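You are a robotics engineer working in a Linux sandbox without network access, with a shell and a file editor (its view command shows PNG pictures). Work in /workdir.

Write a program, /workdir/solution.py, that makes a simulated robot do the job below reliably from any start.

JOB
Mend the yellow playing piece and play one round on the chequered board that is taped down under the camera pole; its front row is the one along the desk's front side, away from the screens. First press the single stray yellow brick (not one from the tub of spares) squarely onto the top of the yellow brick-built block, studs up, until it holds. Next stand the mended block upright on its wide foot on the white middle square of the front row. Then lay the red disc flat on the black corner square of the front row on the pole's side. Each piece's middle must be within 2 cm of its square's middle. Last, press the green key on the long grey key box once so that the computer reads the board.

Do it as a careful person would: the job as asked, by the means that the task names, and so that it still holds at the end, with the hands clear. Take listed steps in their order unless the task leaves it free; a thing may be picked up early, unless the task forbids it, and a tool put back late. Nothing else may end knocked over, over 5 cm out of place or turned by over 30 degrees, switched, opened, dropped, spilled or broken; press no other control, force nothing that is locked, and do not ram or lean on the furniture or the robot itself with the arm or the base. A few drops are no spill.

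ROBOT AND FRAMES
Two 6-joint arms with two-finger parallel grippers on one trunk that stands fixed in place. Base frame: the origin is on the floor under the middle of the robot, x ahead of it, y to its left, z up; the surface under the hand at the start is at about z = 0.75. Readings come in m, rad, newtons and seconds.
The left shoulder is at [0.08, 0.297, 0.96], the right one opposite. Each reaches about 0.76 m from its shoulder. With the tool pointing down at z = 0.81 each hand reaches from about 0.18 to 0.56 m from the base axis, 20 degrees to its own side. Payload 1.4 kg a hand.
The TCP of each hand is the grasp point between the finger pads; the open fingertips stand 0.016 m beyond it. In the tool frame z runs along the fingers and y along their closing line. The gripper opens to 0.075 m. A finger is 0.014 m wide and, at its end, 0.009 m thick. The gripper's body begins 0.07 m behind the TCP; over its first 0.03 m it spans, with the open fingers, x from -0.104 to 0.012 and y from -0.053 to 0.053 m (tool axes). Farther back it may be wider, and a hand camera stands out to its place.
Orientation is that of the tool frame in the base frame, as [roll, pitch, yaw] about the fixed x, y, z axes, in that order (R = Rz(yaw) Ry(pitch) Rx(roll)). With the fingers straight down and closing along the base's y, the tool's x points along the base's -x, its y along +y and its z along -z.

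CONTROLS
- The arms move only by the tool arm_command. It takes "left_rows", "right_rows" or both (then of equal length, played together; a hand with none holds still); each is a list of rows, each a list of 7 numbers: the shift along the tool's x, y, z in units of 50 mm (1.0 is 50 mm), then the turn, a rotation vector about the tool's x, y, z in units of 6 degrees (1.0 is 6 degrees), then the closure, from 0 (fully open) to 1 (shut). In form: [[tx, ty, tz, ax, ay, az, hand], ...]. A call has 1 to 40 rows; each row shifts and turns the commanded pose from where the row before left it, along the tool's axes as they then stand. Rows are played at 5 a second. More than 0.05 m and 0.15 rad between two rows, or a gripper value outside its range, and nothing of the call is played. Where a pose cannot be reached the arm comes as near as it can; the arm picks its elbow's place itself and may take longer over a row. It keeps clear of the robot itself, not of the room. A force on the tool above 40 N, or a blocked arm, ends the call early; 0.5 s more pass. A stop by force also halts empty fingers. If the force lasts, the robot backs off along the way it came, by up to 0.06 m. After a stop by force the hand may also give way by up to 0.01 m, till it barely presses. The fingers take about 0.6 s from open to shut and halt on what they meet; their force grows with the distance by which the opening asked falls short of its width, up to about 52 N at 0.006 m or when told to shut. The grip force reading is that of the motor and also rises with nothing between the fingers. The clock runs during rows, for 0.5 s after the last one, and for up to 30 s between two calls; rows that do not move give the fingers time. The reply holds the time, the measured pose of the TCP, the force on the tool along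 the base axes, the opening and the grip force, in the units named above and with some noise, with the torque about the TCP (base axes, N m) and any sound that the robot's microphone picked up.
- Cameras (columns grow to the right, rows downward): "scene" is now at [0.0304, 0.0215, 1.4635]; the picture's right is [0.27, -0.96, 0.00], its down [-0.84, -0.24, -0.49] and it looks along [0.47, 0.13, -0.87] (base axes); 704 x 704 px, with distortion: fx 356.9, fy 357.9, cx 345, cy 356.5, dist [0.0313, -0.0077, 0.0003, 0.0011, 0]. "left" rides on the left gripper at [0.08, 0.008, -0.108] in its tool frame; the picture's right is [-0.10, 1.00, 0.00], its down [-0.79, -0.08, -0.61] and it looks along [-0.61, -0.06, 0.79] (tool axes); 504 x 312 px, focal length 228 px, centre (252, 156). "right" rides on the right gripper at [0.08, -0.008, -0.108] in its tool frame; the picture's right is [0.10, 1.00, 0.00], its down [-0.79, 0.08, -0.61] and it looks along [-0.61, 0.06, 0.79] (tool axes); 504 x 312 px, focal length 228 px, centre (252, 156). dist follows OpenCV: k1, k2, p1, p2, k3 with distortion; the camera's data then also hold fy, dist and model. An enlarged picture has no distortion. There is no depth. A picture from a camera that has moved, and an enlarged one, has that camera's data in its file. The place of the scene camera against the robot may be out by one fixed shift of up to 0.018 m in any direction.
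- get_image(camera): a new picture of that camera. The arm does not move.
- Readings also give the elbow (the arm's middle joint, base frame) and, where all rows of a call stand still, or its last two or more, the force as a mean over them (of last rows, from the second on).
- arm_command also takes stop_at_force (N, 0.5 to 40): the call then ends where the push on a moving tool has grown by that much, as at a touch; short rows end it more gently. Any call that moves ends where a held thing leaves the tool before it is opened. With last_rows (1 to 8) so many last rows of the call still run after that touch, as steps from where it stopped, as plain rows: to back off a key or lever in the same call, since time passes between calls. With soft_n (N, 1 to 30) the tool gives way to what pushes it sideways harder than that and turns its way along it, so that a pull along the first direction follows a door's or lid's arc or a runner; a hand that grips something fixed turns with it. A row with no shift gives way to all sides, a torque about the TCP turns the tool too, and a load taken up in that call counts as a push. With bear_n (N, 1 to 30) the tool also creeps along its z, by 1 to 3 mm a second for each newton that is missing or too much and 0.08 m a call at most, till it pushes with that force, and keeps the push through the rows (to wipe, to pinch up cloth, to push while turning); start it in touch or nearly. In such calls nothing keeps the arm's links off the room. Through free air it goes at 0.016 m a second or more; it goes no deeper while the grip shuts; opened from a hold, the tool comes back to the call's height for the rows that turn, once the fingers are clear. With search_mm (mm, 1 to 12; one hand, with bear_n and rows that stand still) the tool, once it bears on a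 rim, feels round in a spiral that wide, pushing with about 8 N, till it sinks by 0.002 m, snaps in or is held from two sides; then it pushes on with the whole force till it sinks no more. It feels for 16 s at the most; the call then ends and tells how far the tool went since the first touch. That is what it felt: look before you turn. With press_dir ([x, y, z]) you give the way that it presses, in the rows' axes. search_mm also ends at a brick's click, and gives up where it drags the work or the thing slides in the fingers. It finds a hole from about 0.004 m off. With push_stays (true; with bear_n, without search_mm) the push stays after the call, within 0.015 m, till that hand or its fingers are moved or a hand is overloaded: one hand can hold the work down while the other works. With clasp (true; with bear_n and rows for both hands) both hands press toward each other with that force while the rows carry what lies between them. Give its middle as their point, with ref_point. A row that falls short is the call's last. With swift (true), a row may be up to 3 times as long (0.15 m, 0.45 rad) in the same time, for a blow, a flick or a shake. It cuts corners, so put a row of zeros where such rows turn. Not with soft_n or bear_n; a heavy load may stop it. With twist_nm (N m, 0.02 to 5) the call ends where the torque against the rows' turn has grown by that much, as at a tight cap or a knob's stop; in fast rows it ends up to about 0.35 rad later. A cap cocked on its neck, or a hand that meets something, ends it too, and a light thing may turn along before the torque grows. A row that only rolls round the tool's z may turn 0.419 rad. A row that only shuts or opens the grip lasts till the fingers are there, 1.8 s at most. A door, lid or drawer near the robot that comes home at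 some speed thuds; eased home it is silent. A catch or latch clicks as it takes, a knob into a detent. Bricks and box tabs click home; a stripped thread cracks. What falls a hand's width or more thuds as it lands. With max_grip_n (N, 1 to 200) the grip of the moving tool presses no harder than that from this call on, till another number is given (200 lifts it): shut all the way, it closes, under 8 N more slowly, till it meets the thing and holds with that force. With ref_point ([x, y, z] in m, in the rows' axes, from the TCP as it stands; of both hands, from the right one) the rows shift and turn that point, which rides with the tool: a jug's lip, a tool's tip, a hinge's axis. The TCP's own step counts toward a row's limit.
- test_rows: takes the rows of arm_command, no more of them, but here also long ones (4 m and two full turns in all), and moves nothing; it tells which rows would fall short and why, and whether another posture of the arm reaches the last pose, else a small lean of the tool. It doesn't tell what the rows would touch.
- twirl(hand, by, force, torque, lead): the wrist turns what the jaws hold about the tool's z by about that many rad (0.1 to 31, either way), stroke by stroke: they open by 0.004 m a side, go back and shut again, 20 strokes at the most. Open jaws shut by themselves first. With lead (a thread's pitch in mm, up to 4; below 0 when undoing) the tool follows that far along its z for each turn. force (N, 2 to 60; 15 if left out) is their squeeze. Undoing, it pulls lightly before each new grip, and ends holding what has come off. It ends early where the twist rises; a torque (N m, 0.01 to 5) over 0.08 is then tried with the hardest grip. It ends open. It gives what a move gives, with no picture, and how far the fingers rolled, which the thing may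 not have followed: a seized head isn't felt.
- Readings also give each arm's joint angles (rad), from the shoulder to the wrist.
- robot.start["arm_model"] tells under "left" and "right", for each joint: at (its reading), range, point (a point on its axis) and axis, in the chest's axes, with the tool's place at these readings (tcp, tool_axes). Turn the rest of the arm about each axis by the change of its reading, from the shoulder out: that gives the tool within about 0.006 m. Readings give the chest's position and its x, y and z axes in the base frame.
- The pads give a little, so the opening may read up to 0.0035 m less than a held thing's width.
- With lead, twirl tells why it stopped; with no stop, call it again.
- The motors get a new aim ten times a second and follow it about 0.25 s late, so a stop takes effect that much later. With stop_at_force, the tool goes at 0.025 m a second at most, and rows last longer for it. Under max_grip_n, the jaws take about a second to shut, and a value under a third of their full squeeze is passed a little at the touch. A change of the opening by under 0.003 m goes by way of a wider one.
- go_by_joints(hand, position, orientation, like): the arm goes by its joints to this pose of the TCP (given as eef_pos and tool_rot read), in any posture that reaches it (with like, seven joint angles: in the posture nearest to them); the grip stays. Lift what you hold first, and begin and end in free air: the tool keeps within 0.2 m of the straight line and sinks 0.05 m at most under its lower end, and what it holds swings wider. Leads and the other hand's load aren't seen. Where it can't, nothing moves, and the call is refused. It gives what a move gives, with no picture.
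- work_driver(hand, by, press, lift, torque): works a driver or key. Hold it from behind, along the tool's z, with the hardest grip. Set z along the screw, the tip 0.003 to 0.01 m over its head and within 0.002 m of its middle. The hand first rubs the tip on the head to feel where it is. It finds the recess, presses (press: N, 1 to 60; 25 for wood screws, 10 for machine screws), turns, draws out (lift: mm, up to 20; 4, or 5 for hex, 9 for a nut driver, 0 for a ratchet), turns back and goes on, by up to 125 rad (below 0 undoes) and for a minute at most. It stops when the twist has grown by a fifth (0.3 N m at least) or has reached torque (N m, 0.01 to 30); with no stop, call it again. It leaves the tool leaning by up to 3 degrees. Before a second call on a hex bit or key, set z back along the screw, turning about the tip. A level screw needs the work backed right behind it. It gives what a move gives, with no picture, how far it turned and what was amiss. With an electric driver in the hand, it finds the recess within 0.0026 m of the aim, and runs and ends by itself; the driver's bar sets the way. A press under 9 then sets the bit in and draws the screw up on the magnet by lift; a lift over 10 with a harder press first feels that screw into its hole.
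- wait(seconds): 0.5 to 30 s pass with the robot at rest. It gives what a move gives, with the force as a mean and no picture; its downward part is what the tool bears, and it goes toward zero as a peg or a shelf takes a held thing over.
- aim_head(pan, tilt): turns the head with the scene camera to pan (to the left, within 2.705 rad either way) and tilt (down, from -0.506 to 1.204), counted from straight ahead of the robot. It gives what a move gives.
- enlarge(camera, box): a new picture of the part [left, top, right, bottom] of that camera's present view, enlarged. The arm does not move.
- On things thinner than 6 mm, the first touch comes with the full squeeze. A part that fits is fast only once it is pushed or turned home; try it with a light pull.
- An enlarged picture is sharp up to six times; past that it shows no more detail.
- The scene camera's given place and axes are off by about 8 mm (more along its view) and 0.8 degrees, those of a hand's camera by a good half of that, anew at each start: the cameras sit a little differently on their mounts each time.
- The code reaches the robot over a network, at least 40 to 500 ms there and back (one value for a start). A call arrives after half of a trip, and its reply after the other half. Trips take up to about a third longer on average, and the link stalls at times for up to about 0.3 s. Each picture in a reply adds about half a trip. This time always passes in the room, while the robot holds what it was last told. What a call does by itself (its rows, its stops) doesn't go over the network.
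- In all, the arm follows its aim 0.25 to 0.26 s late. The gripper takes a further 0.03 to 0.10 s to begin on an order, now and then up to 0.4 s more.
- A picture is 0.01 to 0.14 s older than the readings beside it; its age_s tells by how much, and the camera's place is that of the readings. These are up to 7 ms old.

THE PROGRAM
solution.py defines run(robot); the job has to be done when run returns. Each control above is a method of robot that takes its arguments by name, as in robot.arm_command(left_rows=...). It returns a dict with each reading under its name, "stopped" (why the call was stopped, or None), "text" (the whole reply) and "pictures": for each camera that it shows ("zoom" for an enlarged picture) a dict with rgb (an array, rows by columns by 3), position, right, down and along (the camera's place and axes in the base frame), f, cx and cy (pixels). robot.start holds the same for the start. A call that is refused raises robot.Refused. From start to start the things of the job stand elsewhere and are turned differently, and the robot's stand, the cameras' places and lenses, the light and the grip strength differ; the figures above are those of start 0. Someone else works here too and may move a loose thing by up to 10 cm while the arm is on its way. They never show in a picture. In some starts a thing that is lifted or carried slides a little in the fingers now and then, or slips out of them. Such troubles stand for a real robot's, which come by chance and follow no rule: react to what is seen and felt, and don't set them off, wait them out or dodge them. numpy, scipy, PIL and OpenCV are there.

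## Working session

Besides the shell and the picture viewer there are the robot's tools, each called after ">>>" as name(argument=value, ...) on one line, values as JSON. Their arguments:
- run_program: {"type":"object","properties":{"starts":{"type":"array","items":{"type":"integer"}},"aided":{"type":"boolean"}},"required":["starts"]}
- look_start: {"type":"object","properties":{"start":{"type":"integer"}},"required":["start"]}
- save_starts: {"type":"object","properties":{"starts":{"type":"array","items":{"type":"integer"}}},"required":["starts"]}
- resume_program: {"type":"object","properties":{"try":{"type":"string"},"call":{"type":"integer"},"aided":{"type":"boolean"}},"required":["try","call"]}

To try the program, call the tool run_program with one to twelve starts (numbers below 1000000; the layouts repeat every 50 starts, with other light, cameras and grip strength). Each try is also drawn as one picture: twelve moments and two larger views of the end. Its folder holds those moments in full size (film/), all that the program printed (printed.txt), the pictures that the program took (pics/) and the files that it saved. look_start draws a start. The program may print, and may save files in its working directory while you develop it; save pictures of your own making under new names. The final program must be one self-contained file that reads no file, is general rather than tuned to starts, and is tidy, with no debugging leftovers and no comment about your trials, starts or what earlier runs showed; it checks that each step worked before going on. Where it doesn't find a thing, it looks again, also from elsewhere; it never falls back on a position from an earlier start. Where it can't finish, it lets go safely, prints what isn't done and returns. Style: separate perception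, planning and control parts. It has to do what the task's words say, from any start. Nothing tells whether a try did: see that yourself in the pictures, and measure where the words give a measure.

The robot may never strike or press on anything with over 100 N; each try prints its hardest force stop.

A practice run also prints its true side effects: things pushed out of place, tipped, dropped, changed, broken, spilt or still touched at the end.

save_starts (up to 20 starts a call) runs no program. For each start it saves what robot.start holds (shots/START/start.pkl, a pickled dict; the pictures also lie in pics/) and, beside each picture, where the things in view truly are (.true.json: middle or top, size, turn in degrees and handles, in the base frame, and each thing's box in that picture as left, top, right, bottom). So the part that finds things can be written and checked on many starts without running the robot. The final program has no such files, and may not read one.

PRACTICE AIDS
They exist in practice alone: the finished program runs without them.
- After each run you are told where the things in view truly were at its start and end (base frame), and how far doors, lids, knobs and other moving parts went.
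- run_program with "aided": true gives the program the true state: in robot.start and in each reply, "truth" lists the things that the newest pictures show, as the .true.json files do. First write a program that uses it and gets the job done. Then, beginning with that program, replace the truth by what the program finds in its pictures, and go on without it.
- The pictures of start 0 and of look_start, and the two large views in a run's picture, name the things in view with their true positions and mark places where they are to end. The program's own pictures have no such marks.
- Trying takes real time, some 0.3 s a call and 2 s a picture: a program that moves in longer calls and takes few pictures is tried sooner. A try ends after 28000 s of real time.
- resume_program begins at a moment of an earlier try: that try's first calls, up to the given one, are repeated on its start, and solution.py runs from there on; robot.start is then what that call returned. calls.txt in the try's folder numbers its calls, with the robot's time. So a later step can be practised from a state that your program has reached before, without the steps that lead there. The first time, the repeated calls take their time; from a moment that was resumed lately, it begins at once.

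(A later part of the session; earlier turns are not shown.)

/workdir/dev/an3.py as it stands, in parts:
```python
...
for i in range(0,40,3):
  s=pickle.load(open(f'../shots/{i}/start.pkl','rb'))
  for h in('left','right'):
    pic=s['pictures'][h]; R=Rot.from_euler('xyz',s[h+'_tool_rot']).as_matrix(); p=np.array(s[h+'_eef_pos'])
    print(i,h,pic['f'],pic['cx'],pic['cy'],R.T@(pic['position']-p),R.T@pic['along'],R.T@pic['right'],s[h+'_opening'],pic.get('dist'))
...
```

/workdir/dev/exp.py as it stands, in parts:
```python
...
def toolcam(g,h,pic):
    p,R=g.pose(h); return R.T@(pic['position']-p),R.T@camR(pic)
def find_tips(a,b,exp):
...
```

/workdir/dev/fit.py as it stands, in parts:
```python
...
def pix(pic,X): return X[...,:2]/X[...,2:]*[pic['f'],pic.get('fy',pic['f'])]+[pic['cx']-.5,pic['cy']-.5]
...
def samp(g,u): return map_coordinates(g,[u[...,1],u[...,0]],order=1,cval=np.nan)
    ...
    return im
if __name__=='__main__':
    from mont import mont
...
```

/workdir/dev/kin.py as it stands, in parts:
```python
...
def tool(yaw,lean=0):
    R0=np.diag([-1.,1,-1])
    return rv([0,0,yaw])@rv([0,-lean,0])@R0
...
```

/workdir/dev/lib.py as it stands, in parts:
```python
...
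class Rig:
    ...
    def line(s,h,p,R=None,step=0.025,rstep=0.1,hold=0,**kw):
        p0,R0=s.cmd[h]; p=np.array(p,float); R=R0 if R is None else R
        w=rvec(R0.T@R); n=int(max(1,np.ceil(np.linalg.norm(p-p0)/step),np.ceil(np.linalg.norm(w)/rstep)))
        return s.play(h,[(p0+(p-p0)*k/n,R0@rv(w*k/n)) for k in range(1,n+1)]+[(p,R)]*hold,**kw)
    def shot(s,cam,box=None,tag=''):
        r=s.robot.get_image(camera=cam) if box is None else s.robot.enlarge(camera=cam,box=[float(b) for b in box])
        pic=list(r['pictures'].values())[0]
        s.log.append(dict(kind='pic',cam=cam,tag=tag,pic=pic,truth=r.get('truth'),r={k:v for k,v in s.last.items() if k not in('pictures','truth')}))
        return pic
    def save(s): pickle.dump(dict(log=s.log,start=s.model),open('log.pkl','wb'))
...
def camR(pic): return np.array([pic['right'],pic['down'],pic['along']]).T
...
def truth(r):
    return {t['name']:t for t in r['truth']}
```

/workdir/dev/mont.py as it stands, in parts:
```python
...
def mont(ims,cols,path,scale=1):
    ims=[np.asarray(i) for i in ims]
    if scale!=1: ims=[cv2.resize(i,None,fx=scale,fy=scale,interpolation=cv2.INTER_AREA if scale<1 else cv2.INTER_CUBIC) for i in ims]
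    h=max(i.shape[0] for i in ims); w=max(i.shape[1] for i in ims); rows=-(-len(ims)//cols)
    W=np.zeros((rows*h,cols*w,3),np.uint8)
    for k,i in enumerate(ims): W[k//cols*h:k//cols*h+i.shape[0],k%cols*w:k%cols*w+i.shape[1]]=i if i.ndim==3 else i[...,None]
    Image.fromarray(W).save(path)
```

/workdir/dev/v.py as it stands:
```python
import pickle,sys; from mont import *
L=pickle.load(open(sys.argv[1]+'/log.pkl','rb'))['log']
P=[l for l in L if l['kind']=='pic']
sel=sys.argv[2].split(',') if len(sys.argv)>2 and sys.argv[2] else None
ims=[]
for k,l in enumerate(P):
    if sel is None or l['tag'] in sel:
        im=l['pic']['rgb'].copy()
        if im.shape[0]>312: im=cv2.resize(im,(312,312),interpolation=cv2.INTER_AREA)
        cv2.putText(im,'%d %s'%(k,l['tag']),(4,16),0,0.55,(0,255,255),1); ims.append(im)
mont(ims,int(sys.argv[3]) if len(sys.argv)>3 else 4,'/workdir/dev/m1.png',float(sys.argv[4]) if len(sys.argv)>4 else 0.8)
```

View /workdir/dev/m1.png

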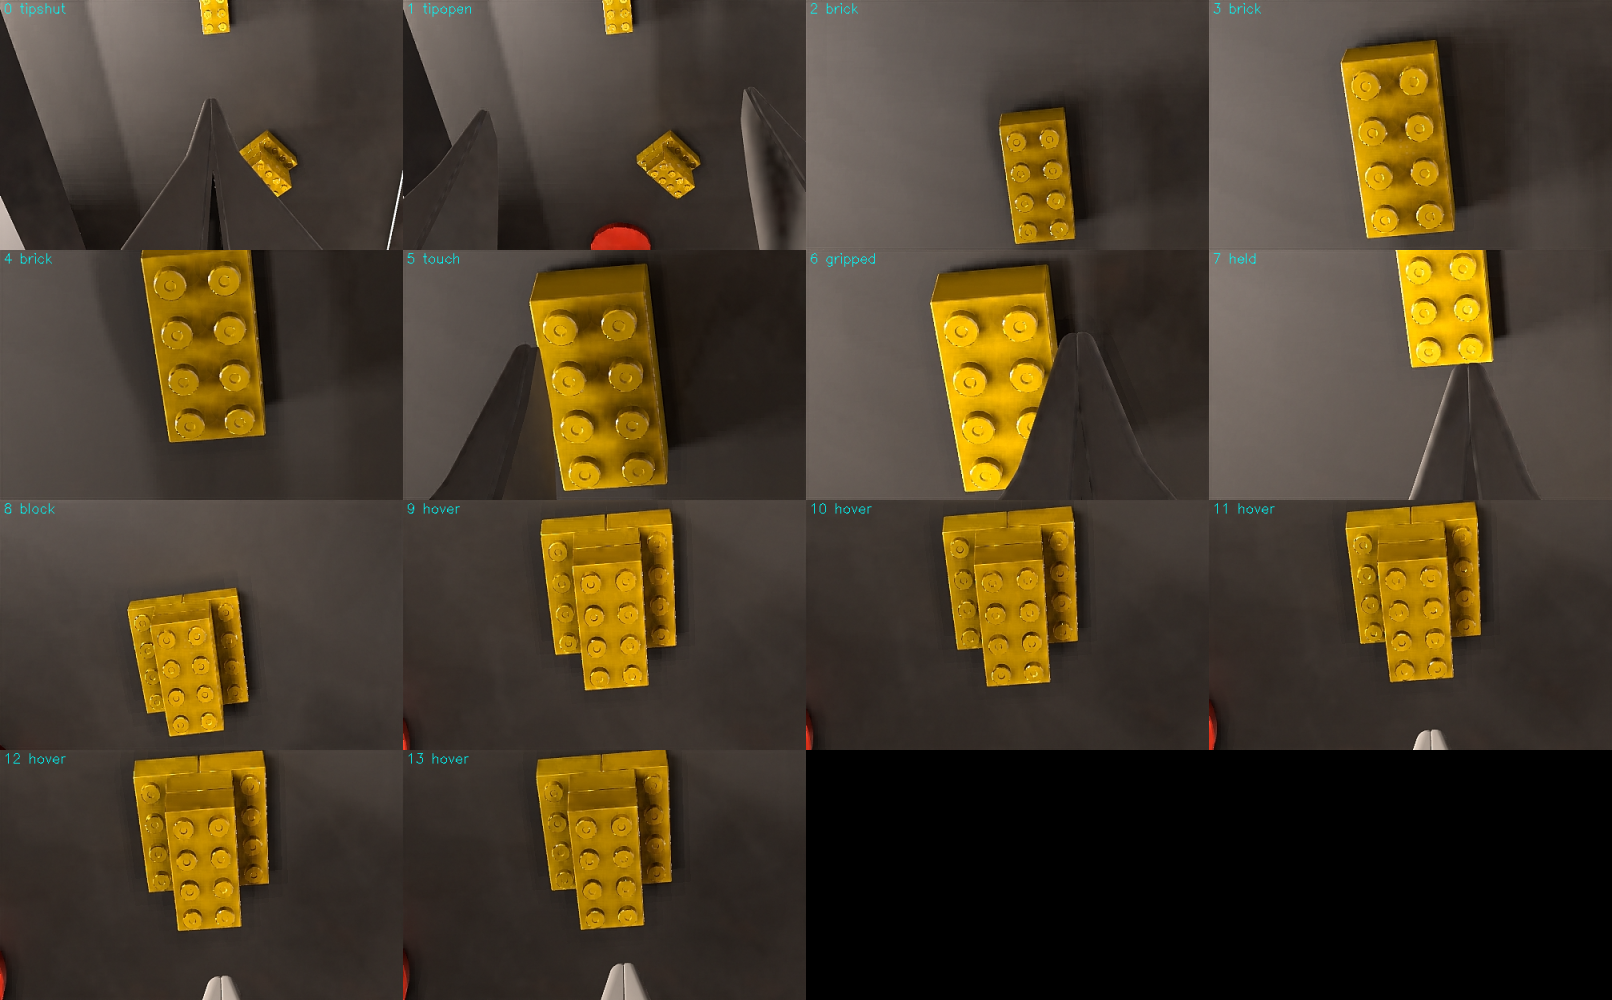

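```bash
cd /workdir; cat > solution.py <<'E'
import sys; sys.path.insert(0,'/workdir/dev')
from exp import *
def run(robot):
    g=Rig(robot); T=truth(robot.start); h='left'
    g.line('right',[0.25,-0.35,0.95],tool(0))
    for k,(p,R) in enumerate([([0.44,0.17,0.86],tool(0)),([0.46,0.14,0.85],tool(0.3)),([0.47,0.2,0.85],tool(-0.4)),([0.3,0.45,0.95],tool(1.2))]):
        g.line(h,p,R,hold=1)
        for c in (0,0.5,1):
            g.line(h,p,grip=c,hold=3)
            g.shot(h,None,'full%d'%k)
            if c==0: g.shot(h,[70,100,270,224],'z%d'%k); g.shot(h,[270,100,470,224],'z%d'%k)
            else: g.shot(h,[160,100,360,224],'z%d'%k)
    g.line(h,[0.3,0.15,0.9],tool(0),grip=0,hold=2)
    g.line('right',[0.3,-0.03,0.93],tool(np.radians(90),np.radians(45)),hold=1); g.shot('right',None,'side'); g.shot('right',[130,0,370,148],'side')
    g.line(h,[0.3,0.15,0.9],tool(np.radians(-90)),grip=0,hold=2); g.shot('scene',[200,250,450,500],'side')
    g.save()
E
```

```text
(no output)
```

>>> run_program(starts=[0], aided=true)

```text
start 0: the program ran to its end; ended at 47 s after 51 calls; force stops 0; side effects: none; picture: runs/006_start0/film.png
truly, at the start (base frame, m): middle brick middle [0.296, 0.117, 0.774], turned 129.0 degrees; block middle [0.302, 0.122, 0.755], turned 129.0 degrees; front centre square top [0.479, 0.163, 0.753], turned -90.0 degrees; disc middle [0.254, 0.031, 0.753], turned -83.0 degrees; front right square top [0.479, 0.105, 0.753], turned -90.0 degrees; read key middle [0.499, -0.144, 0.782], slid to -0.0 (shut 0.0, open 0.002); top brick middle [0.27, 0.23, 0.755], turned -90.0 degrees; lower brick middle [0.296, 0.117, 0.764], turned 129.0 degrees; foot brick middle [0.29, 0.112, 0.755], turned 129.0 degrees; hint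 key middle [0.499, -0.178, 0.781], slid to -0.0 (shut 0.0, open 0.002); new key middle [0.499, -0.212, 0.781], slid to -0.0 (shut 0.0, open 0.002); key box middle [0.495, -0.22, 0.765], turned -90.0 degrees; save key middle [0.499, -0.246, 0.781], slid to -0.0 (shut 0.0, open 0.002); level dial middle [0.497, -0.29, 0.788], turned to 0.0 degrees (shut 0.0, open 70.0); white wire middle [0.5, 0.5, 0.754]; camera shutter middle [0.523, 0.141, 1.225], slid to 0.022 (shut 0.0, open 0.022)
truly, at the end (base frame, m): middle brick middle [0.296, 0.117, 0.774], turned 129.0 degrees; block middle [0.302, 0.122, 0.755], turned 129.0 degrees; front centre square top [0.479, 0.163, 0.753], turned -90.0 degrees; disc middle [0.254, 0.031, 0.753], turned -83.0 degrees; front right square top [0.479, 0.105, 0.753], turned -90.0 degrees; lower brick middle [0.296, 0.117, 0.764], turned 129.0 degrees; foot brick middle [0.29, 0.112, 0.755], turned 129.0 degrees; top brick middle [0.27, 0.23, 0.755], turned -90.0 degrees; key box middle [0.495, -0.22, 0.765], turned -90.0 degrees; white wire plug middle [0.564, 0.378, 0.755], turned 0.0 degrees; camera shutter middle [0.523, 0.141, 1.225], slid to 0.022 (shut 0.0, open 0.022); red wire plug middle [0.581, 0.409, 0.755], turned 9.0 degrees; camera lead middle [0.659, -0.126, 1.079]; white wire middle [0.5, 0.5, 0.754]
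truly, parts that move: read key slides from 0 (shut) to 2 (open) mm: -0 at the start, -0 to -0 on the way, -0 at the end; hint key slides from 0 (shut) to 2 (open) mm: -0 at the start, -0 to -0 on the way, -0 at the end; new key slides from 0 (shut) to 2 (open) mm: -0 at the start, -0 to -0 on the way, -0 at the end; save key slides from 0 (shut) to 2 (open) mm: -0 at the start, -0 to -0 on the way, -0 at the end; level dial turns from 0 (shut) to 70 (open) degrees: 0 at the start, 0 to 0 on the way, 0 at the end; camera shutter slides from 0 (shut) to 22 (open) mm: 22 at the start, 22 to 22 on the way, 22 at the end
```

```bash
cd /workdir/dev; python3 v.py ../runs/006_start0 z0,z1,full0,side 4 1
```

```text
(no output)
```

View /workdir/dev/m1.png

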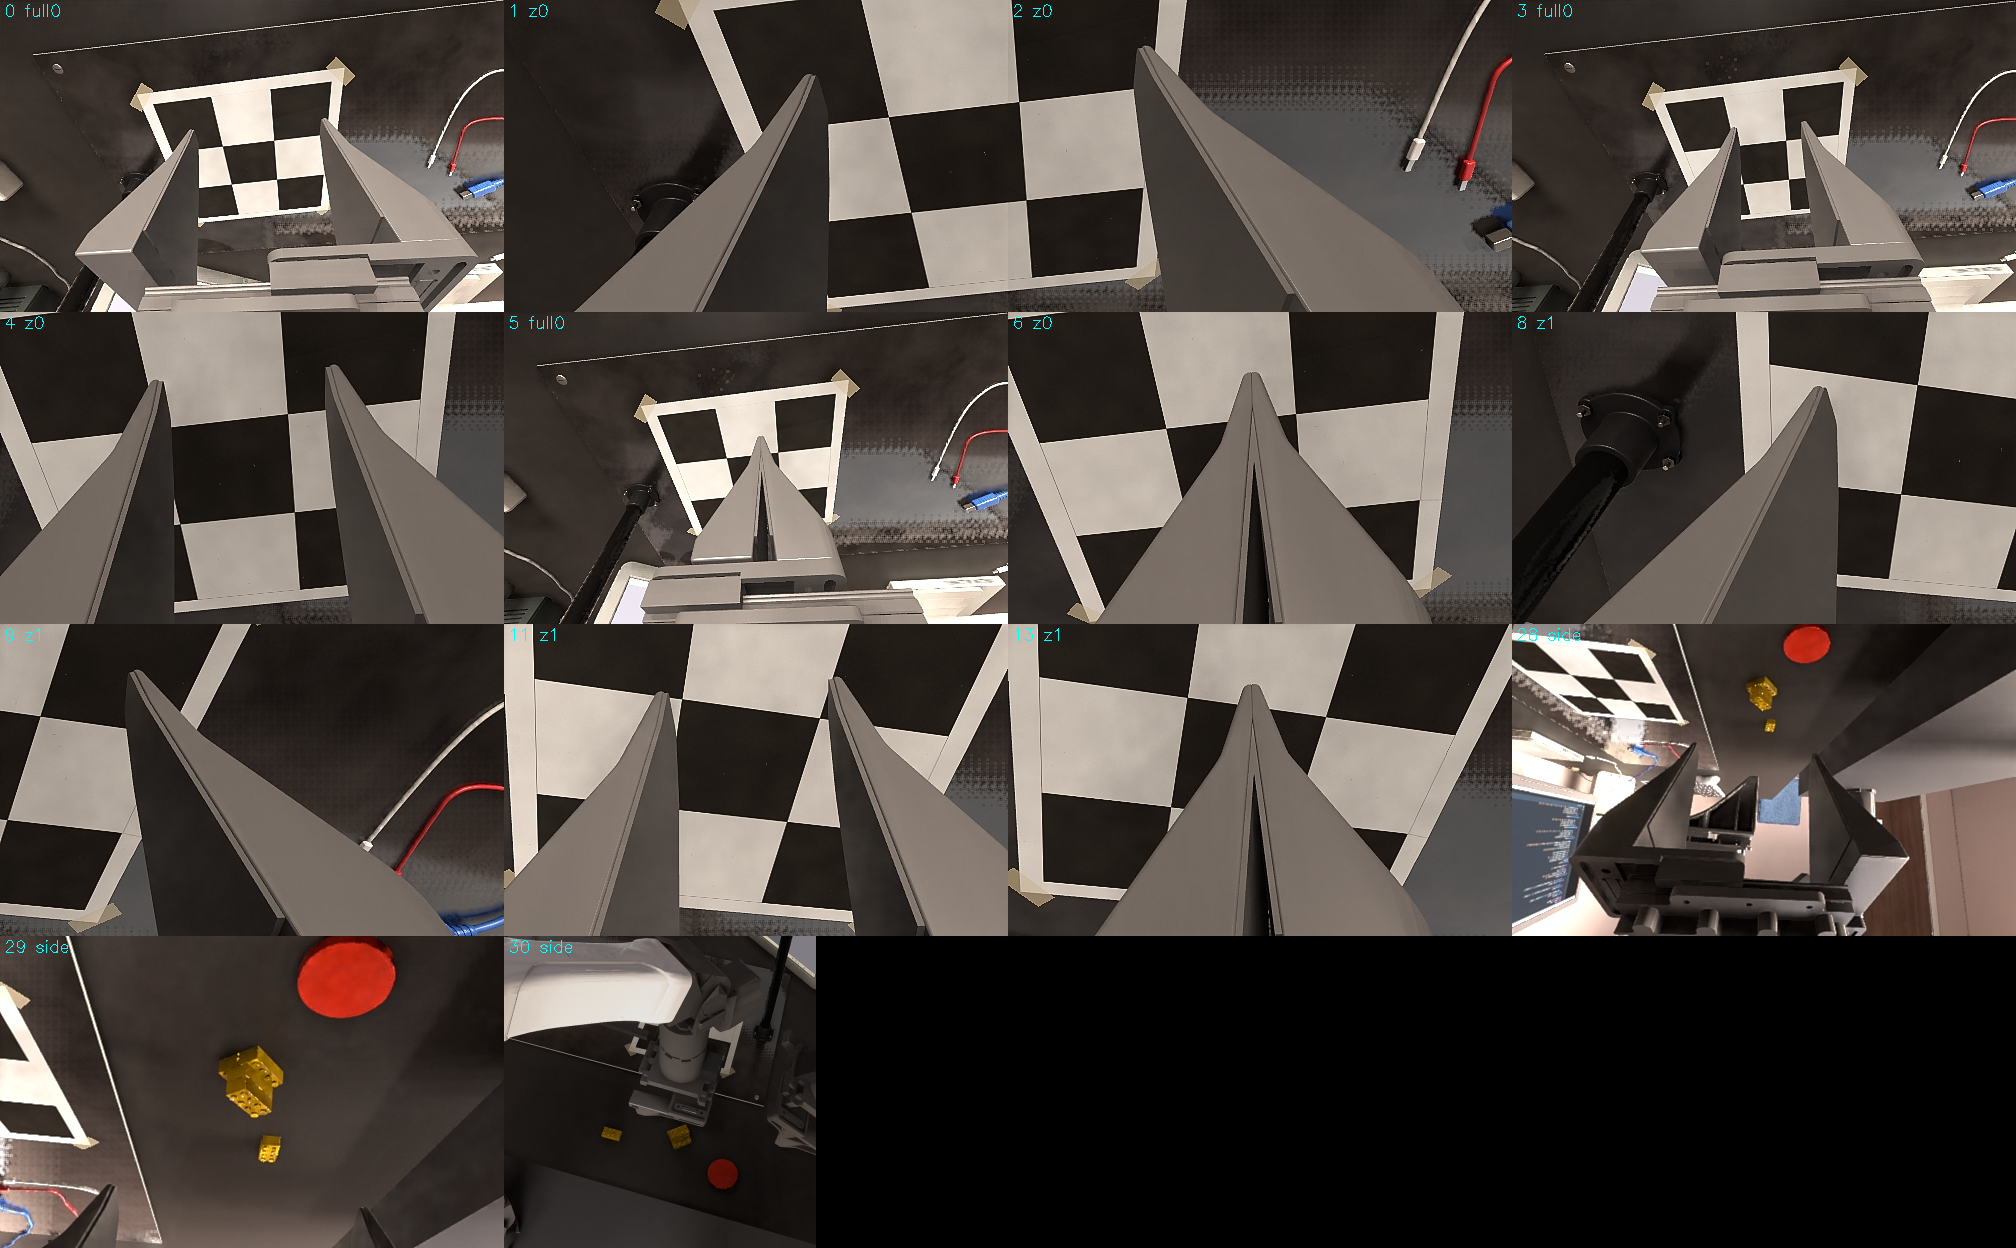

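```bash
cd /workdir/dev; cat > fing.py <<'E'
from exp import *; from mont import mont
D=pickle.load(open('../runs/006_start0/log.pkl','rb')); P=[l for l in D['log'] if l['kind']=='pic']
Z=[l for l in P if l['tag'][0]=='z']
c0=np.array([0.08,0.008,-0.108]); al=np.array([-0.6093,-0.0598,0.7907]); ri=np.array([-0.0975,0.9952,0]); al/=np.linalg.norm(al); ri-=al*(ri@al); ri/=np.linalg.norm(ri); Rc=np.array([ri,np.cross(al,ri),al]).T
# tips by hand (pad front corner)
obs=[(1,-1,(309,76)),(2,1,(133,49)),(4,-1,(161,70)),(4,1,(328,55)),(6,1,(245.5,61))]
f=lambda d:np.concatenate([pix(P[i]['pic'],(np.array([0.006,s*P[i]['r']['left_opening']/2,0.016])-c0-d)@Rc)-u for i,s,u in obs])
r=least_squares(f,np.zeros(3)); print(r.x,r.fun,[P[i]['r']['left_opening'] for i,_,_ in obs]); c=c0+r.x
def back(i,s,u,dy=0):
    pic=P[i]['pic']; d=Rc@np.r_[(np.array(u)+.5-[pic['cx'],pic['cy']])/pic['f'],1]; y=s*(P[i]['r']['left_opening']/2+dy); return c+d*(y-c[1])/d[1]
for u in [(309,76),(260,195),(204,311),(316,90),(324,115),(324,200),(324,311)]: print(u,back(1,-1,u))
for u in [(133,49),(277,311),(127,90),(138,190),(150,311)]: print(u,back(2,1,u))
ims=[]
for i in(1,2,4,6):
    im=cv2.resize(P[i]['pic']['rgb'],None,fx=2,fy=2,interpolation=cv2.INTER_CUBIC)
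    for j,s,u in obs:
        if j==i: cv2.circle(im,(int(u[0]*2+1),int(u[1]*2+1)),2,(255,0,0),-1)
    ims.append(im)
mont(ims,2,'m1.png')
E
python3 fing.py
```

```text
[-0.008  -0.0044  0.0097] [ 0.576   0.0765  0.5629 -0.9098  0.2802 -0.6042  0.1137  0.1255 -1.5315  1.3229] [0.0749, 0.0749, 0.0382, 0.0382, 0.0]
(309, 76) [ 0.0062 -0.0374  0.0156]
(260, 195) [ 0.0069 -0.0374 -0.0251]
(204, 311) [ 0.0092 -0.0374 -0.0506]
(316, 90) [ 0.0012 -0.0374  0.0175]
(324, 115) [-0.0065 -0.0374  0.0179]
(324, 200) [-0.0194 -0.0374  0.0011]
(324, 311) [-0.035  -0.0374 -0.0191]
(133, 49) [0.0056 0.0374 0.0164]
(277, 311) [ 0.0082  0.0374 -0.0551]
(127, 90) [-0.0063  0.0374  0.0178]
(138, 190) [-0.0233  0.0374  0.0008]
(150, 311) [-0.0438  0.0374 -0.018 ]
```

View /workdir/dev/m1.png

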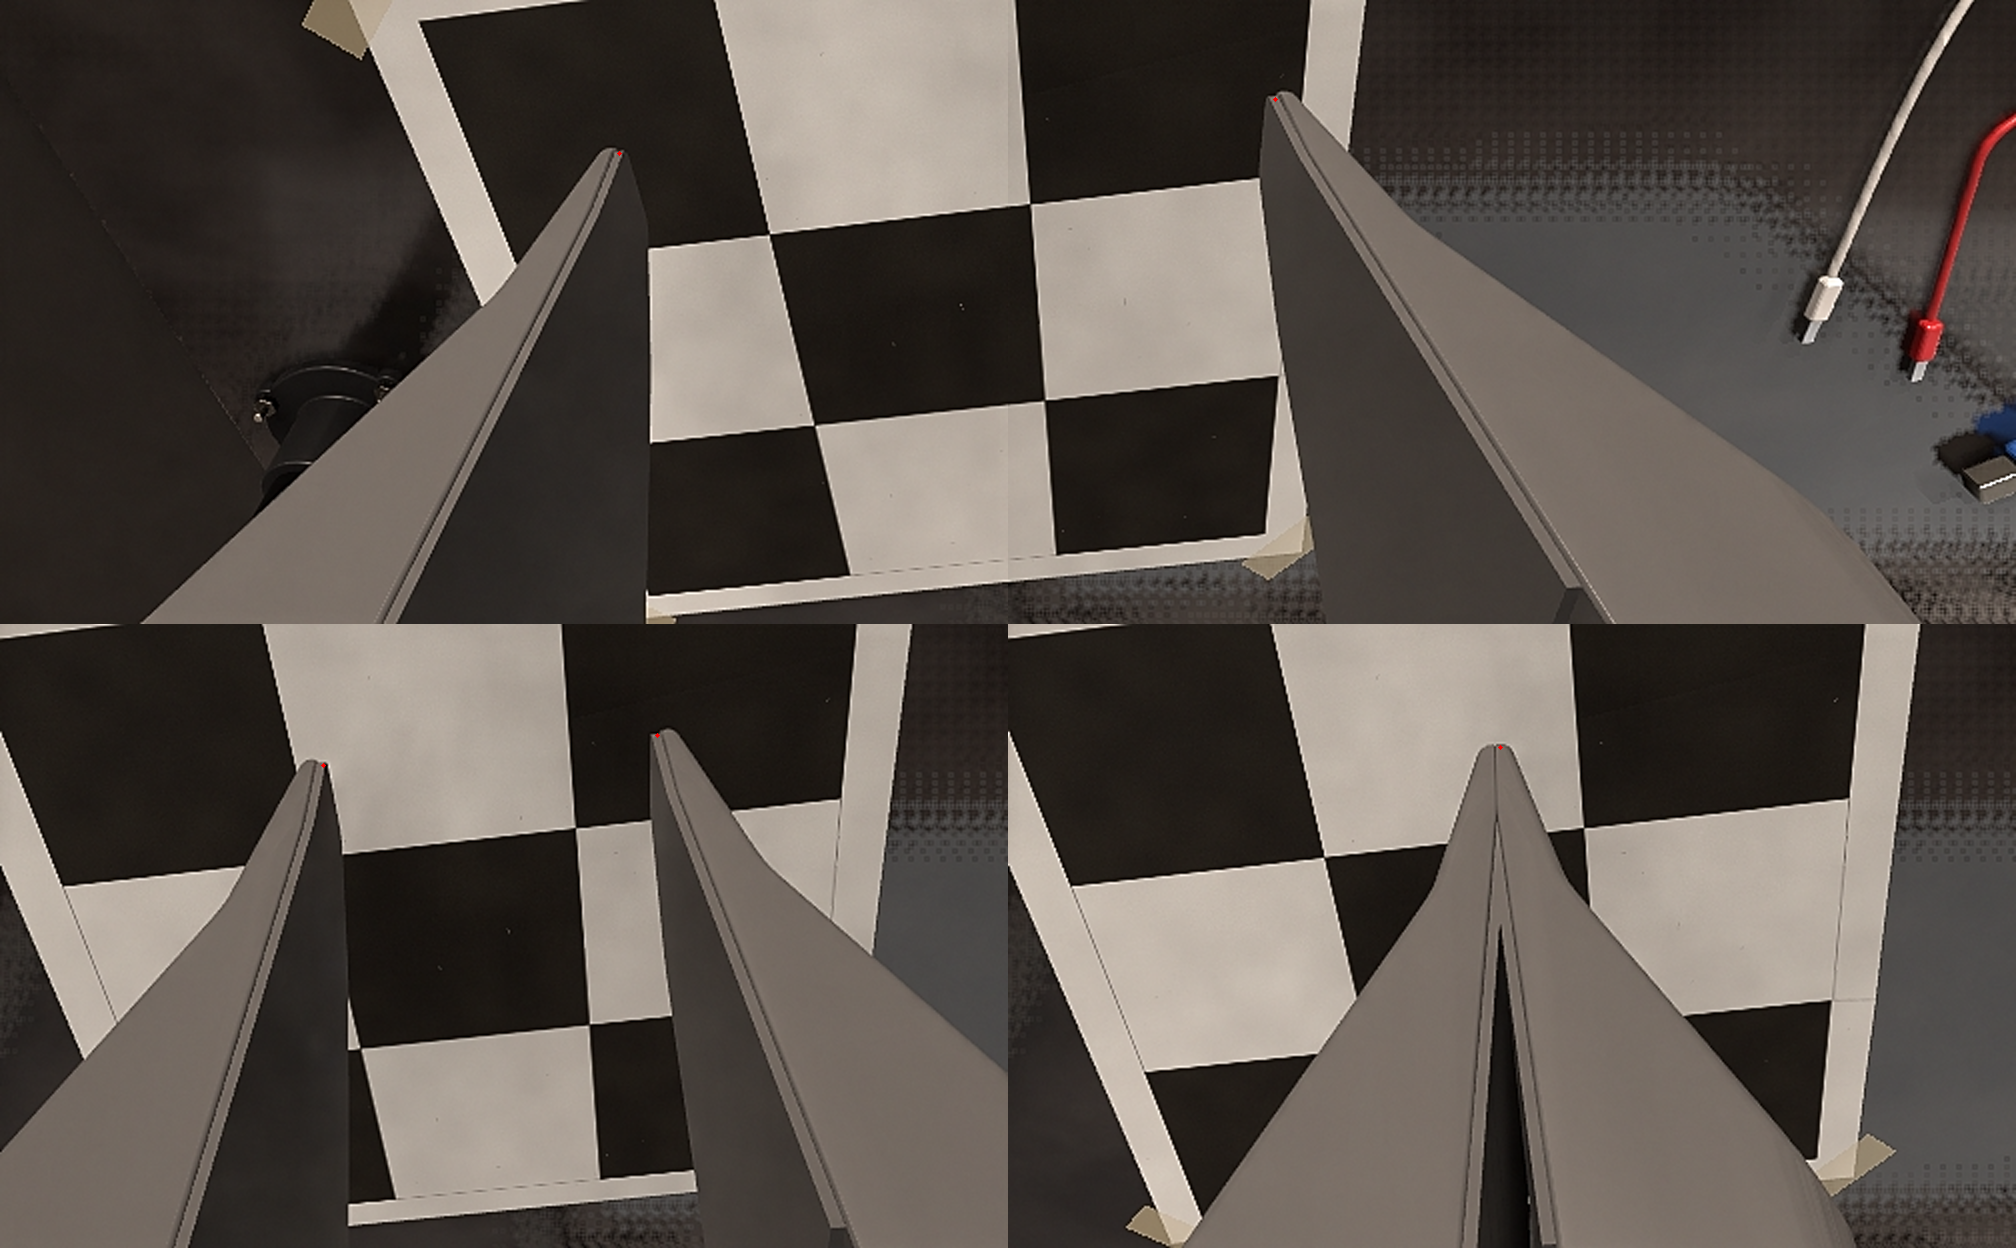

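```bash
cd /workdir/dev; cat > fing2.py <<'E'
exec(open('fing.py').read().split('def back')[0])
# segments: endpoints (x,t,z)
S=np.array([
 [[6.3,0,13],[6.5,0,6]],
 [[6.3,0,2],[8.8,0,-48]],
 [[4,0,17],[-5,0,17.7]],
 [[-9,0,15],[-38,0,-18]],
 [[6,2.4,14],[6,5,-6]],
 [[6,6,-11],[7,14,-36]],
 [[6.2,0.5,16.3],[6.2,1.6,16.3]],
])*1e-3
N=[4,20,5,20,10,14,2]
def pts(S,s,w):
    Pq=np.concatenate([a+(b-a)*np.linspace(0,1,n)[:,None] for (a,b),n in zip(S,N)]); Tq=np.concatenate([np.repeat([(b-a)/np.linalg.norm(b-a)],n,0) for (a,b),n in zip(S,N)])
    return (Pq+[0,w/2,0])*[1,s,1],Tq*[1,s,1]
seg=np.repeat(np.arange(len(N)),N)
w=np.zeros(3); S0=S.copy()
for rad in(12,8,5,3,2,2):
    M=[]
    for l in Z:
        pic=l['pic']; g=cv2.GaussianBlur(pic['rgb'].astype(np.float32).mean(2),(0,0),1.0); op=l['r']['left_opening']
        for s in(-1,1):
            Pq,Tq=pts(S,s,op); R=rv(w)@Rc; u=pix(pic,(Pq-c)@R); d=pix(pic,(Pq+Tq*1e-4-c)@R)-u; n=np.c_[d[:,1],-d[:,0]]; n/=np.linalg.norm(n,axis=1)[:,None]
            o=np.arange(-rad,rad+.01,.25); dd=np.abs(np.gradient(samp(g,u[:,None]+n[:,None]*o[None,:,None]),axis=1))*4; ok=np.isfinite(dd).all(1); dd=np.nan_to_num(dd)
            ok&=dd.max(1)>3
            if op<0.01: ok&=seg>=4
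            M.append((pic,s,op,u+n*o[dd.argmax(1)][:,None],n,ok))
    def f(x):
        Sx=x[:S.size].reshape(S.shape); R=rv(x[-6:-3])@Rc
        return np.concatenate([((pix(pic,(pts(Sx,s,op)[0]-c-x[-3:])@R)-tg)*n).sum(1)[ok] for pic,s,op,tg,n,ok in M]+[(x[:S.size]-S0.ravel())/0.002,x[-6:-3]/0.007,x[-3:]/[1e-5,1,1e-5]])
    r=least_squares(f,np.r_[S.ravel(),w,0,0,0],loss='soft_l1',f_scale=rad/4,x_scale=1e-3,max_nfev=15); S=r.x[:S.size].reshape(S.shape); w=r.x[-6:-3]; c=c+r.x[-3:]
    print(rad,np.median(abs(r.fun)),np.degrees(w),c)
print(np.round(S*1e3,1).tolist()); pickle.dump((S,N),open('finger.pkl','wb'))
ims=[]
for i in(1,2,4,6):
    pic=P[i]['pic']; im=cv2.resize(pic['rgb'],None,fx=2,fy=2,interpolation=cv2.INTER_CUBIC)
    for s in(-1,1):
        for u in pix(pic,(pts(S,s,P[i]['r']['left_opening'])[0]-c)@(rv(w)@Rc)): cv2.circle(im,(int(u[0]*2+1),int(u[1]*2+1)),2,(255,0,0),-1)
    ims.append(im)
mont(ims,2,'m1.png',0.7)
E
python3 fing2.py
```

```text
[-0.008  -0.0044  0.0097] [ 0.576   0.0765  0.5629 -0.9098  0.2802 -0.6042  0.1137  0.1255 -1.5315  1.3229] [0.0749, 0.0749, 0.0382, 0.0382, 0.0]
12 0.9270755590331781 [ 0.0107 -0.0092 -0.0414] [ 0.072   0.0037 -0.0983]
8 0.8570909522347301 [ 0.0748 -0.1088 -0.2376] [ 0.072   0.0036 -0.0983]
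5 0.6862323336963674 [ 0.0488 -0.0859 -0.1487] [ 0.072   0.0037 -0.0983]
3 0.48016829888395796 [ 0.0953 -0.1293 -0.1002] [ 0.072   0.0039 -0.0983]
2 0.4193010384846364 [ 0.0775 -0.1013 -0.0394] [ 0.072   0.0039 -0.0983]
2 0.44909480287204084 [ 0.0782 -0.0477 -0.0399] [ 0.072   0.0039 -0.0983]
[[[5.2, -0.2, 12.7], [7.0, -0.8, 6.3]], [[4.9, 0.2, 2.0], [5.0, 3.3, -48.0]], [[4.0, 0.0, 18.9], [-5.0, -0.0, 19.0]], [[-9.7, -0.3, 15.5], [-38.9, 1.2, -17.2]], [[6.5, 2.2, 14.0], [6.7, 5.6, -5.9]], [[6.9, 6.3, -10.9], [6.9, 16.7, -35.6]], [[6.1, 1.8, 15.0], [6.2, 1.8, 16.1]]]
```

View /workdir/dev/m1.png

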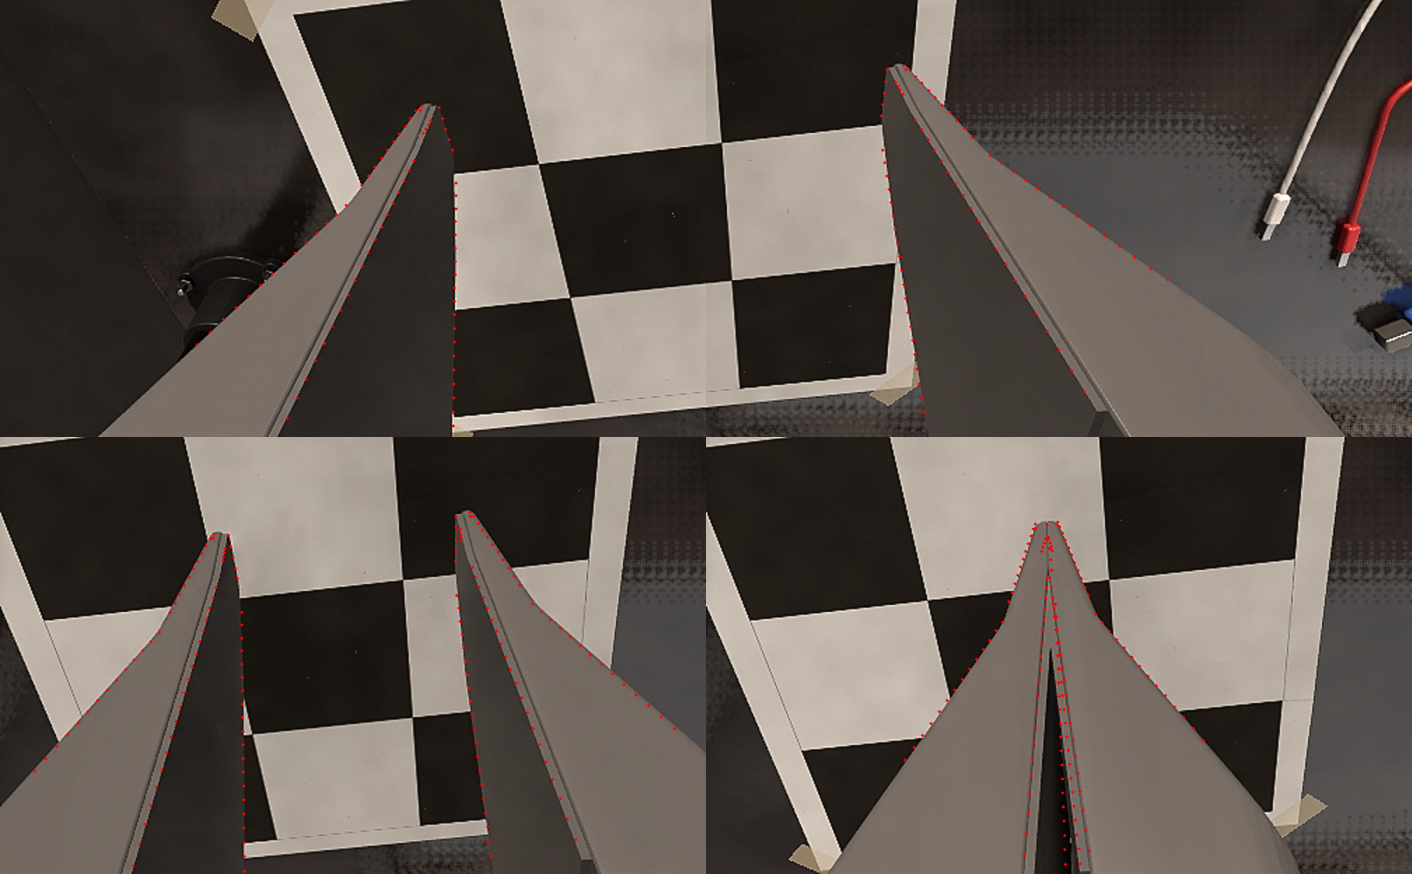

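```bash
cd /workdir/dev; cat > fing3.py <<'E'
from exp import *; from mont import mont
from scipy.optimize import minimize
import time
S,N=pickle.load(open('finger.pkl','rb')); S=S[[1,2,3,4,5]]; N=[20,4,14,10,14]
def model(w):
    Pq=np.concatenate([a+(b-a)*np.linspace(0,1,n)[:,None] for (a,b),n in zip(S,N)]); Tq=np.concatenate([np.repeat([(b-a)/np.linalg.norm(b-a)],n,0) for (a,b),n in zip(S,N)])
    Pq=Pq+[0,w/2,0]; return np.r_[Pq,Pq*[1,-1,1]],np.r_[Tq,Tq*[1,-1,1]]
def calib(pic,c,Rc,w):
    Pq,Tq=model(w); X=(Pq-c)@Rc; d=pix(pic,X+Tq@Rc*1e-4)-pix(pic,X); n=np.c_[d[:,1],-d[:,0]]; n/=np.linalg.norm(n,axis=1)[:,None]
    g=cv2.GaussianBlur(np.log(pic['rgb'].astype(np.float32).mean(2)+10),(0,0),0.9); gx=cv2.Sobel(g,cv2.CV_32F,1,0)/8; gy=cv2.Sobel(g,cv2.CV_32F,0,1)/8
    def score(D,exact=False):
        u=pix(pic,X[None]-D[:,None])
        if exact: a,b=np.nan_to_num(samp(gx,u)),np.nan_to_num(samp(gy,u))
        else:
            i=np.clip(np.round(u).astype(int),0,[gx.shape[1]-1,gx.shape[0]-1]); a,b=gx[i[...,1],i[...,0]],gy[i[...,1],i[...,0]]
        e=np.clip(abs(a*n[:,0]+b*n[:,1])-abs(a*n[:,1]-b*n[:,0]),0,None); return (e/(e+0.04)).mean(1)
    G=np.stack(np.meshgrid(np.arange(-.012,.0121,.0006),np.arange(-.012,.0121,.0006),np.arange(-.024,.0241,.0015)),-1).reshape(-1,3)
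    s=np.concatenate([score(G[i:i+4000]) for i in range(0,len(G),4000)]); D=G[s.argmax()]
    second=s[np.linalg.norm((G-D)/[1,1,2],axis=1)>0.004].max()
    r=minimize(lambda x:-score(x[None]*1e-3,True)[0],D*1e3,method='Nelder-Mead',options=dict(initial_simplex=D*1e3+np.r_[np.zeros((1,3)),np.eye(3)*.5],xatol=.02,fatol=1e-4))
    return r.x*1e-3,-r.fun,second,pix(pic,X-r.x*1e-3)
if __name__=='__main__':
  A=[];ims=[]
  for i in range(40):
    s=pickle.load(open(f'../shots/{i}/start.pkl','rb'))
    for h in('left','right'):
        pic=s['pictures'][h]; R=Rot.from_euler('xyz',s[h+'_tool_rot']).as_matrix(); p=np.array(s[h+'_eef_pos']); c=R.T@(pic['position']-p); Rc=R.T@camR(pic)
        t0=time.time(); D,sc,sec,u=calib(pic,c,Rc,s[h+'_opening']); A.append(np.r_[D,Rc@D]); print(i,h,np.round(D*1e3,1),'%.2f %.2f'%(sc,sec),end=' | ' if h=='left' else '\n')
        im=cv2.resize(pic['rgb'][100:250,100:410],None,fx=1.3,fy=1.3,interpolation=cv2.INTER_CUBIC)
        for v in u: cv2.circle(im,(int((v[0]-100+.5)*1.3),int((v[1]-100+.5)*1.3)),0,(255,0,0),-1)
        ims.append((sc-sec,im))
  A=np.array(A)*1e3; print(A.mean(0),A.std(0),A[::2].mean(0),A[1::2].mean(0),time.time()-t0)
  ims.sort(key=lambda a:a[0]); mont([i for _,i in ims[:12]],4,'m1.png')
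E
python3 fing3.py
```

```text
0 left [-2.5  0.3 13.8] 0.79 0.60 | 0 right [ 5.5  2.5 -1.1] 0.77 0.63
1 left [ 0.3 -2.9 -1.5] 0.70 0.55 | 1 right [ 0.7 -3.3  3. ] 0.73 0.56
2 left [-0.4 -5.5  3.4] 0.70 0.58 | 2 right [ 1.6 -1.4  6.7] 0.78 0.60
3 left [ 1.5 -1.3  6.1] 0.67 0.59 | 3 right [ 1.4 -2.  13. ] 0.73 0.61
4 left [ 2.2 -4.8  3.7] 0.74 0.61 | 4 right [-1.3 -5.  10.8] 0.77 0.66
5 left [ 1.8 -0.3  3.7] 0.78 0.63 | 5 right [ 1.9 -0.9  3.1] 0.76 0.61
6 left [ 1.2 -4.2 12.1] 0.76 0.60 | 6 right [ 4.6 -2.8  8.3] 0.73 0.59
7 left [-3.8 -0.1 11. ] 0.75 0.60 | 7 right [-0.7  0.1  4.6] 0.75 0.60
8 left [ 0.7 -5.2  0.4] 0.73 0.62 | 8 right [-0.1  0.  -2.1] 0.76 0.59
9 left [0.  0.7 4.7] 0.73 0.64 | 9 right [-2.4  2.5 -1.2] 0.71 0.61
10 left [ 4.8 -2.1  3. ] 0.76 0.60 | 10 right [ 1.7 -7.8  7.6] 0.75 0.63
11 left [ 5.2 -1.8  8.1] 0.71 0.58 | 11 right [-0.4 -1.3 10.7] 0.68 0.51
12 left [ 6.  -1.7  5.9] 0.73 0.65 | 12 right [-0.2 -1.9  0.1] 0.73 0.58
13 left [-5.6  0.7 -4.1] 0.75 0.61 | 13 right [-4.1 -0.2  9.8] 0.74 0.58
14 left [ 0.2 -4.9 -3.9] 0.71 0.58 | 14 right [-3.9  4.5  8.1] 0.80 0.66
15 left [-1.6  6.   2.2] 0.76 0.61 | 15 right [ 2.6 -2.   2.9] 0.79 0.60
16 left [-0.3  1.3  0.7] 0.67 0.61 | 16 right [ 1.8 -4.3 13.7] 0.78 0.61
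17 left [2.  1.1 1.9] 0.71 0.61 | 17 right [ 2.6 -3.6  4.8] 0.76 0.64
18 left [ 3.1 -2.9  5.3] 0.79 0.66 | 18 right [-6.1  0.1  2.1] 0.74 0.68
19 left [-0.1 -4.4 15.5] 0.78 0.63 | 19 right [ 7.  -7.5  0.8] 0.71 0.59
20 left [-0.9 -5.9  2.6] 0.78 0.58 | 20 right [ 5.3 -0.5 -7.7] 0.68 0.58
21 left [ 1.6 -2.4  1. ] 0.73 0.60 | 21 right [ 0.4 -1.5 10.3] 0.78 0.65
22 left [ 1.5 -6.2  8.3] 0.74 0.61 | 22 right [-2.3  1.   3. ] 0.75 0.60
23 left [-3.4 -0.9 -4.3] 0.70 0.64 | 23 right [-0.4 -0.7  1.3] 0.79 0.60
24 left [ 0.7 -4.   1.6] 0.57 0.49 | 24 right [ 0.5 -4.4 -9.9] 0.68 0.55
25 left [-2.6  0.4  5.3] 0.75 0.63 | 25 right [1.  4.1 0.3] 0.76 0.64
26 left [-4.4 -3.2 -4.1] 0.69 0.60 | 26 right [-1.8  0.6  7.5] 0.78 0.70
27 left [-3.4 -4.4 -2.1] 0.72 0.58 | 27 right [-0.4  2.4  5.9] 0.67 0.56
28 left [ 3.3 -2.3  7.4] 0.77 0.59 | 28 right [ 7.2  1.7 13.7] 0.75 0.56
29 left [ 1.3 -4.8  4.5] 0.73 0.62 | 29 right [-2.7 -0.5  2. ] 0.72 0.62
30 left [-1.5 -2.8  0.2] 0.71 0.62 | 30 right [-0.8 -1.   8.9] 0.76 0.56
31 left [ 1.8 -3.6 11.9] 0.72 0.59 | 31 right [1.7 0.7 3.3] 0.78 0.63
32 left [ 1.7 -2.5  8.6] 0.66 0.49 | 32 right [ 1.2 -0.1 10.9] 0.71 0.51
33 left [-1.1 -4.7  8.4] 0.71 0.55 | 33 right [-2.  -3.5  6.6] 0.76 0.59
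34 left [ 6.2  1.5 -2.2] 0.70 0.63 | 34 right [ 4.5 -2.6  9.5] 0.74 0.62
35 left [0.7 2.7 3. ] 0.75 0.63 | 35 right [-2.4 -5.5 -7.2] 0.68 0.58
36 left [ 2.9  0.2 -1. ] 0.66 0.56 | 36 right [ 2.5  0.7 -5.5] 0.77 0.62
37 left [ 4.2 -4.3 -1.6] 0.76 0.62 | 37 right [-7.8 -4.  10.3] 0.75 0.65
38 left [-2.9 -3.2 10.7] 0.75 0.57 | 38 right [-1.9 -1.7  0.8] 0.77 0.62
39 left [ 0.4 -3.6 11. ] 0.74 0.61 | 39 right [ 0.2 -4.7  1.9] 0.76 0.65
[ 0.4378 -1.7427  4.1653 -1.1755  0.4751  4.3607] [2.9803 2.7499 5.5319 3.896  2.9583 4.8031] [ 0.5235 -2.1432  4.0389 -0.8268  0.4442  4.5063] [ 0.3521 -1.3422  4.2916 -1.5242  0.506   4.2152] 0.8096954822540283
```

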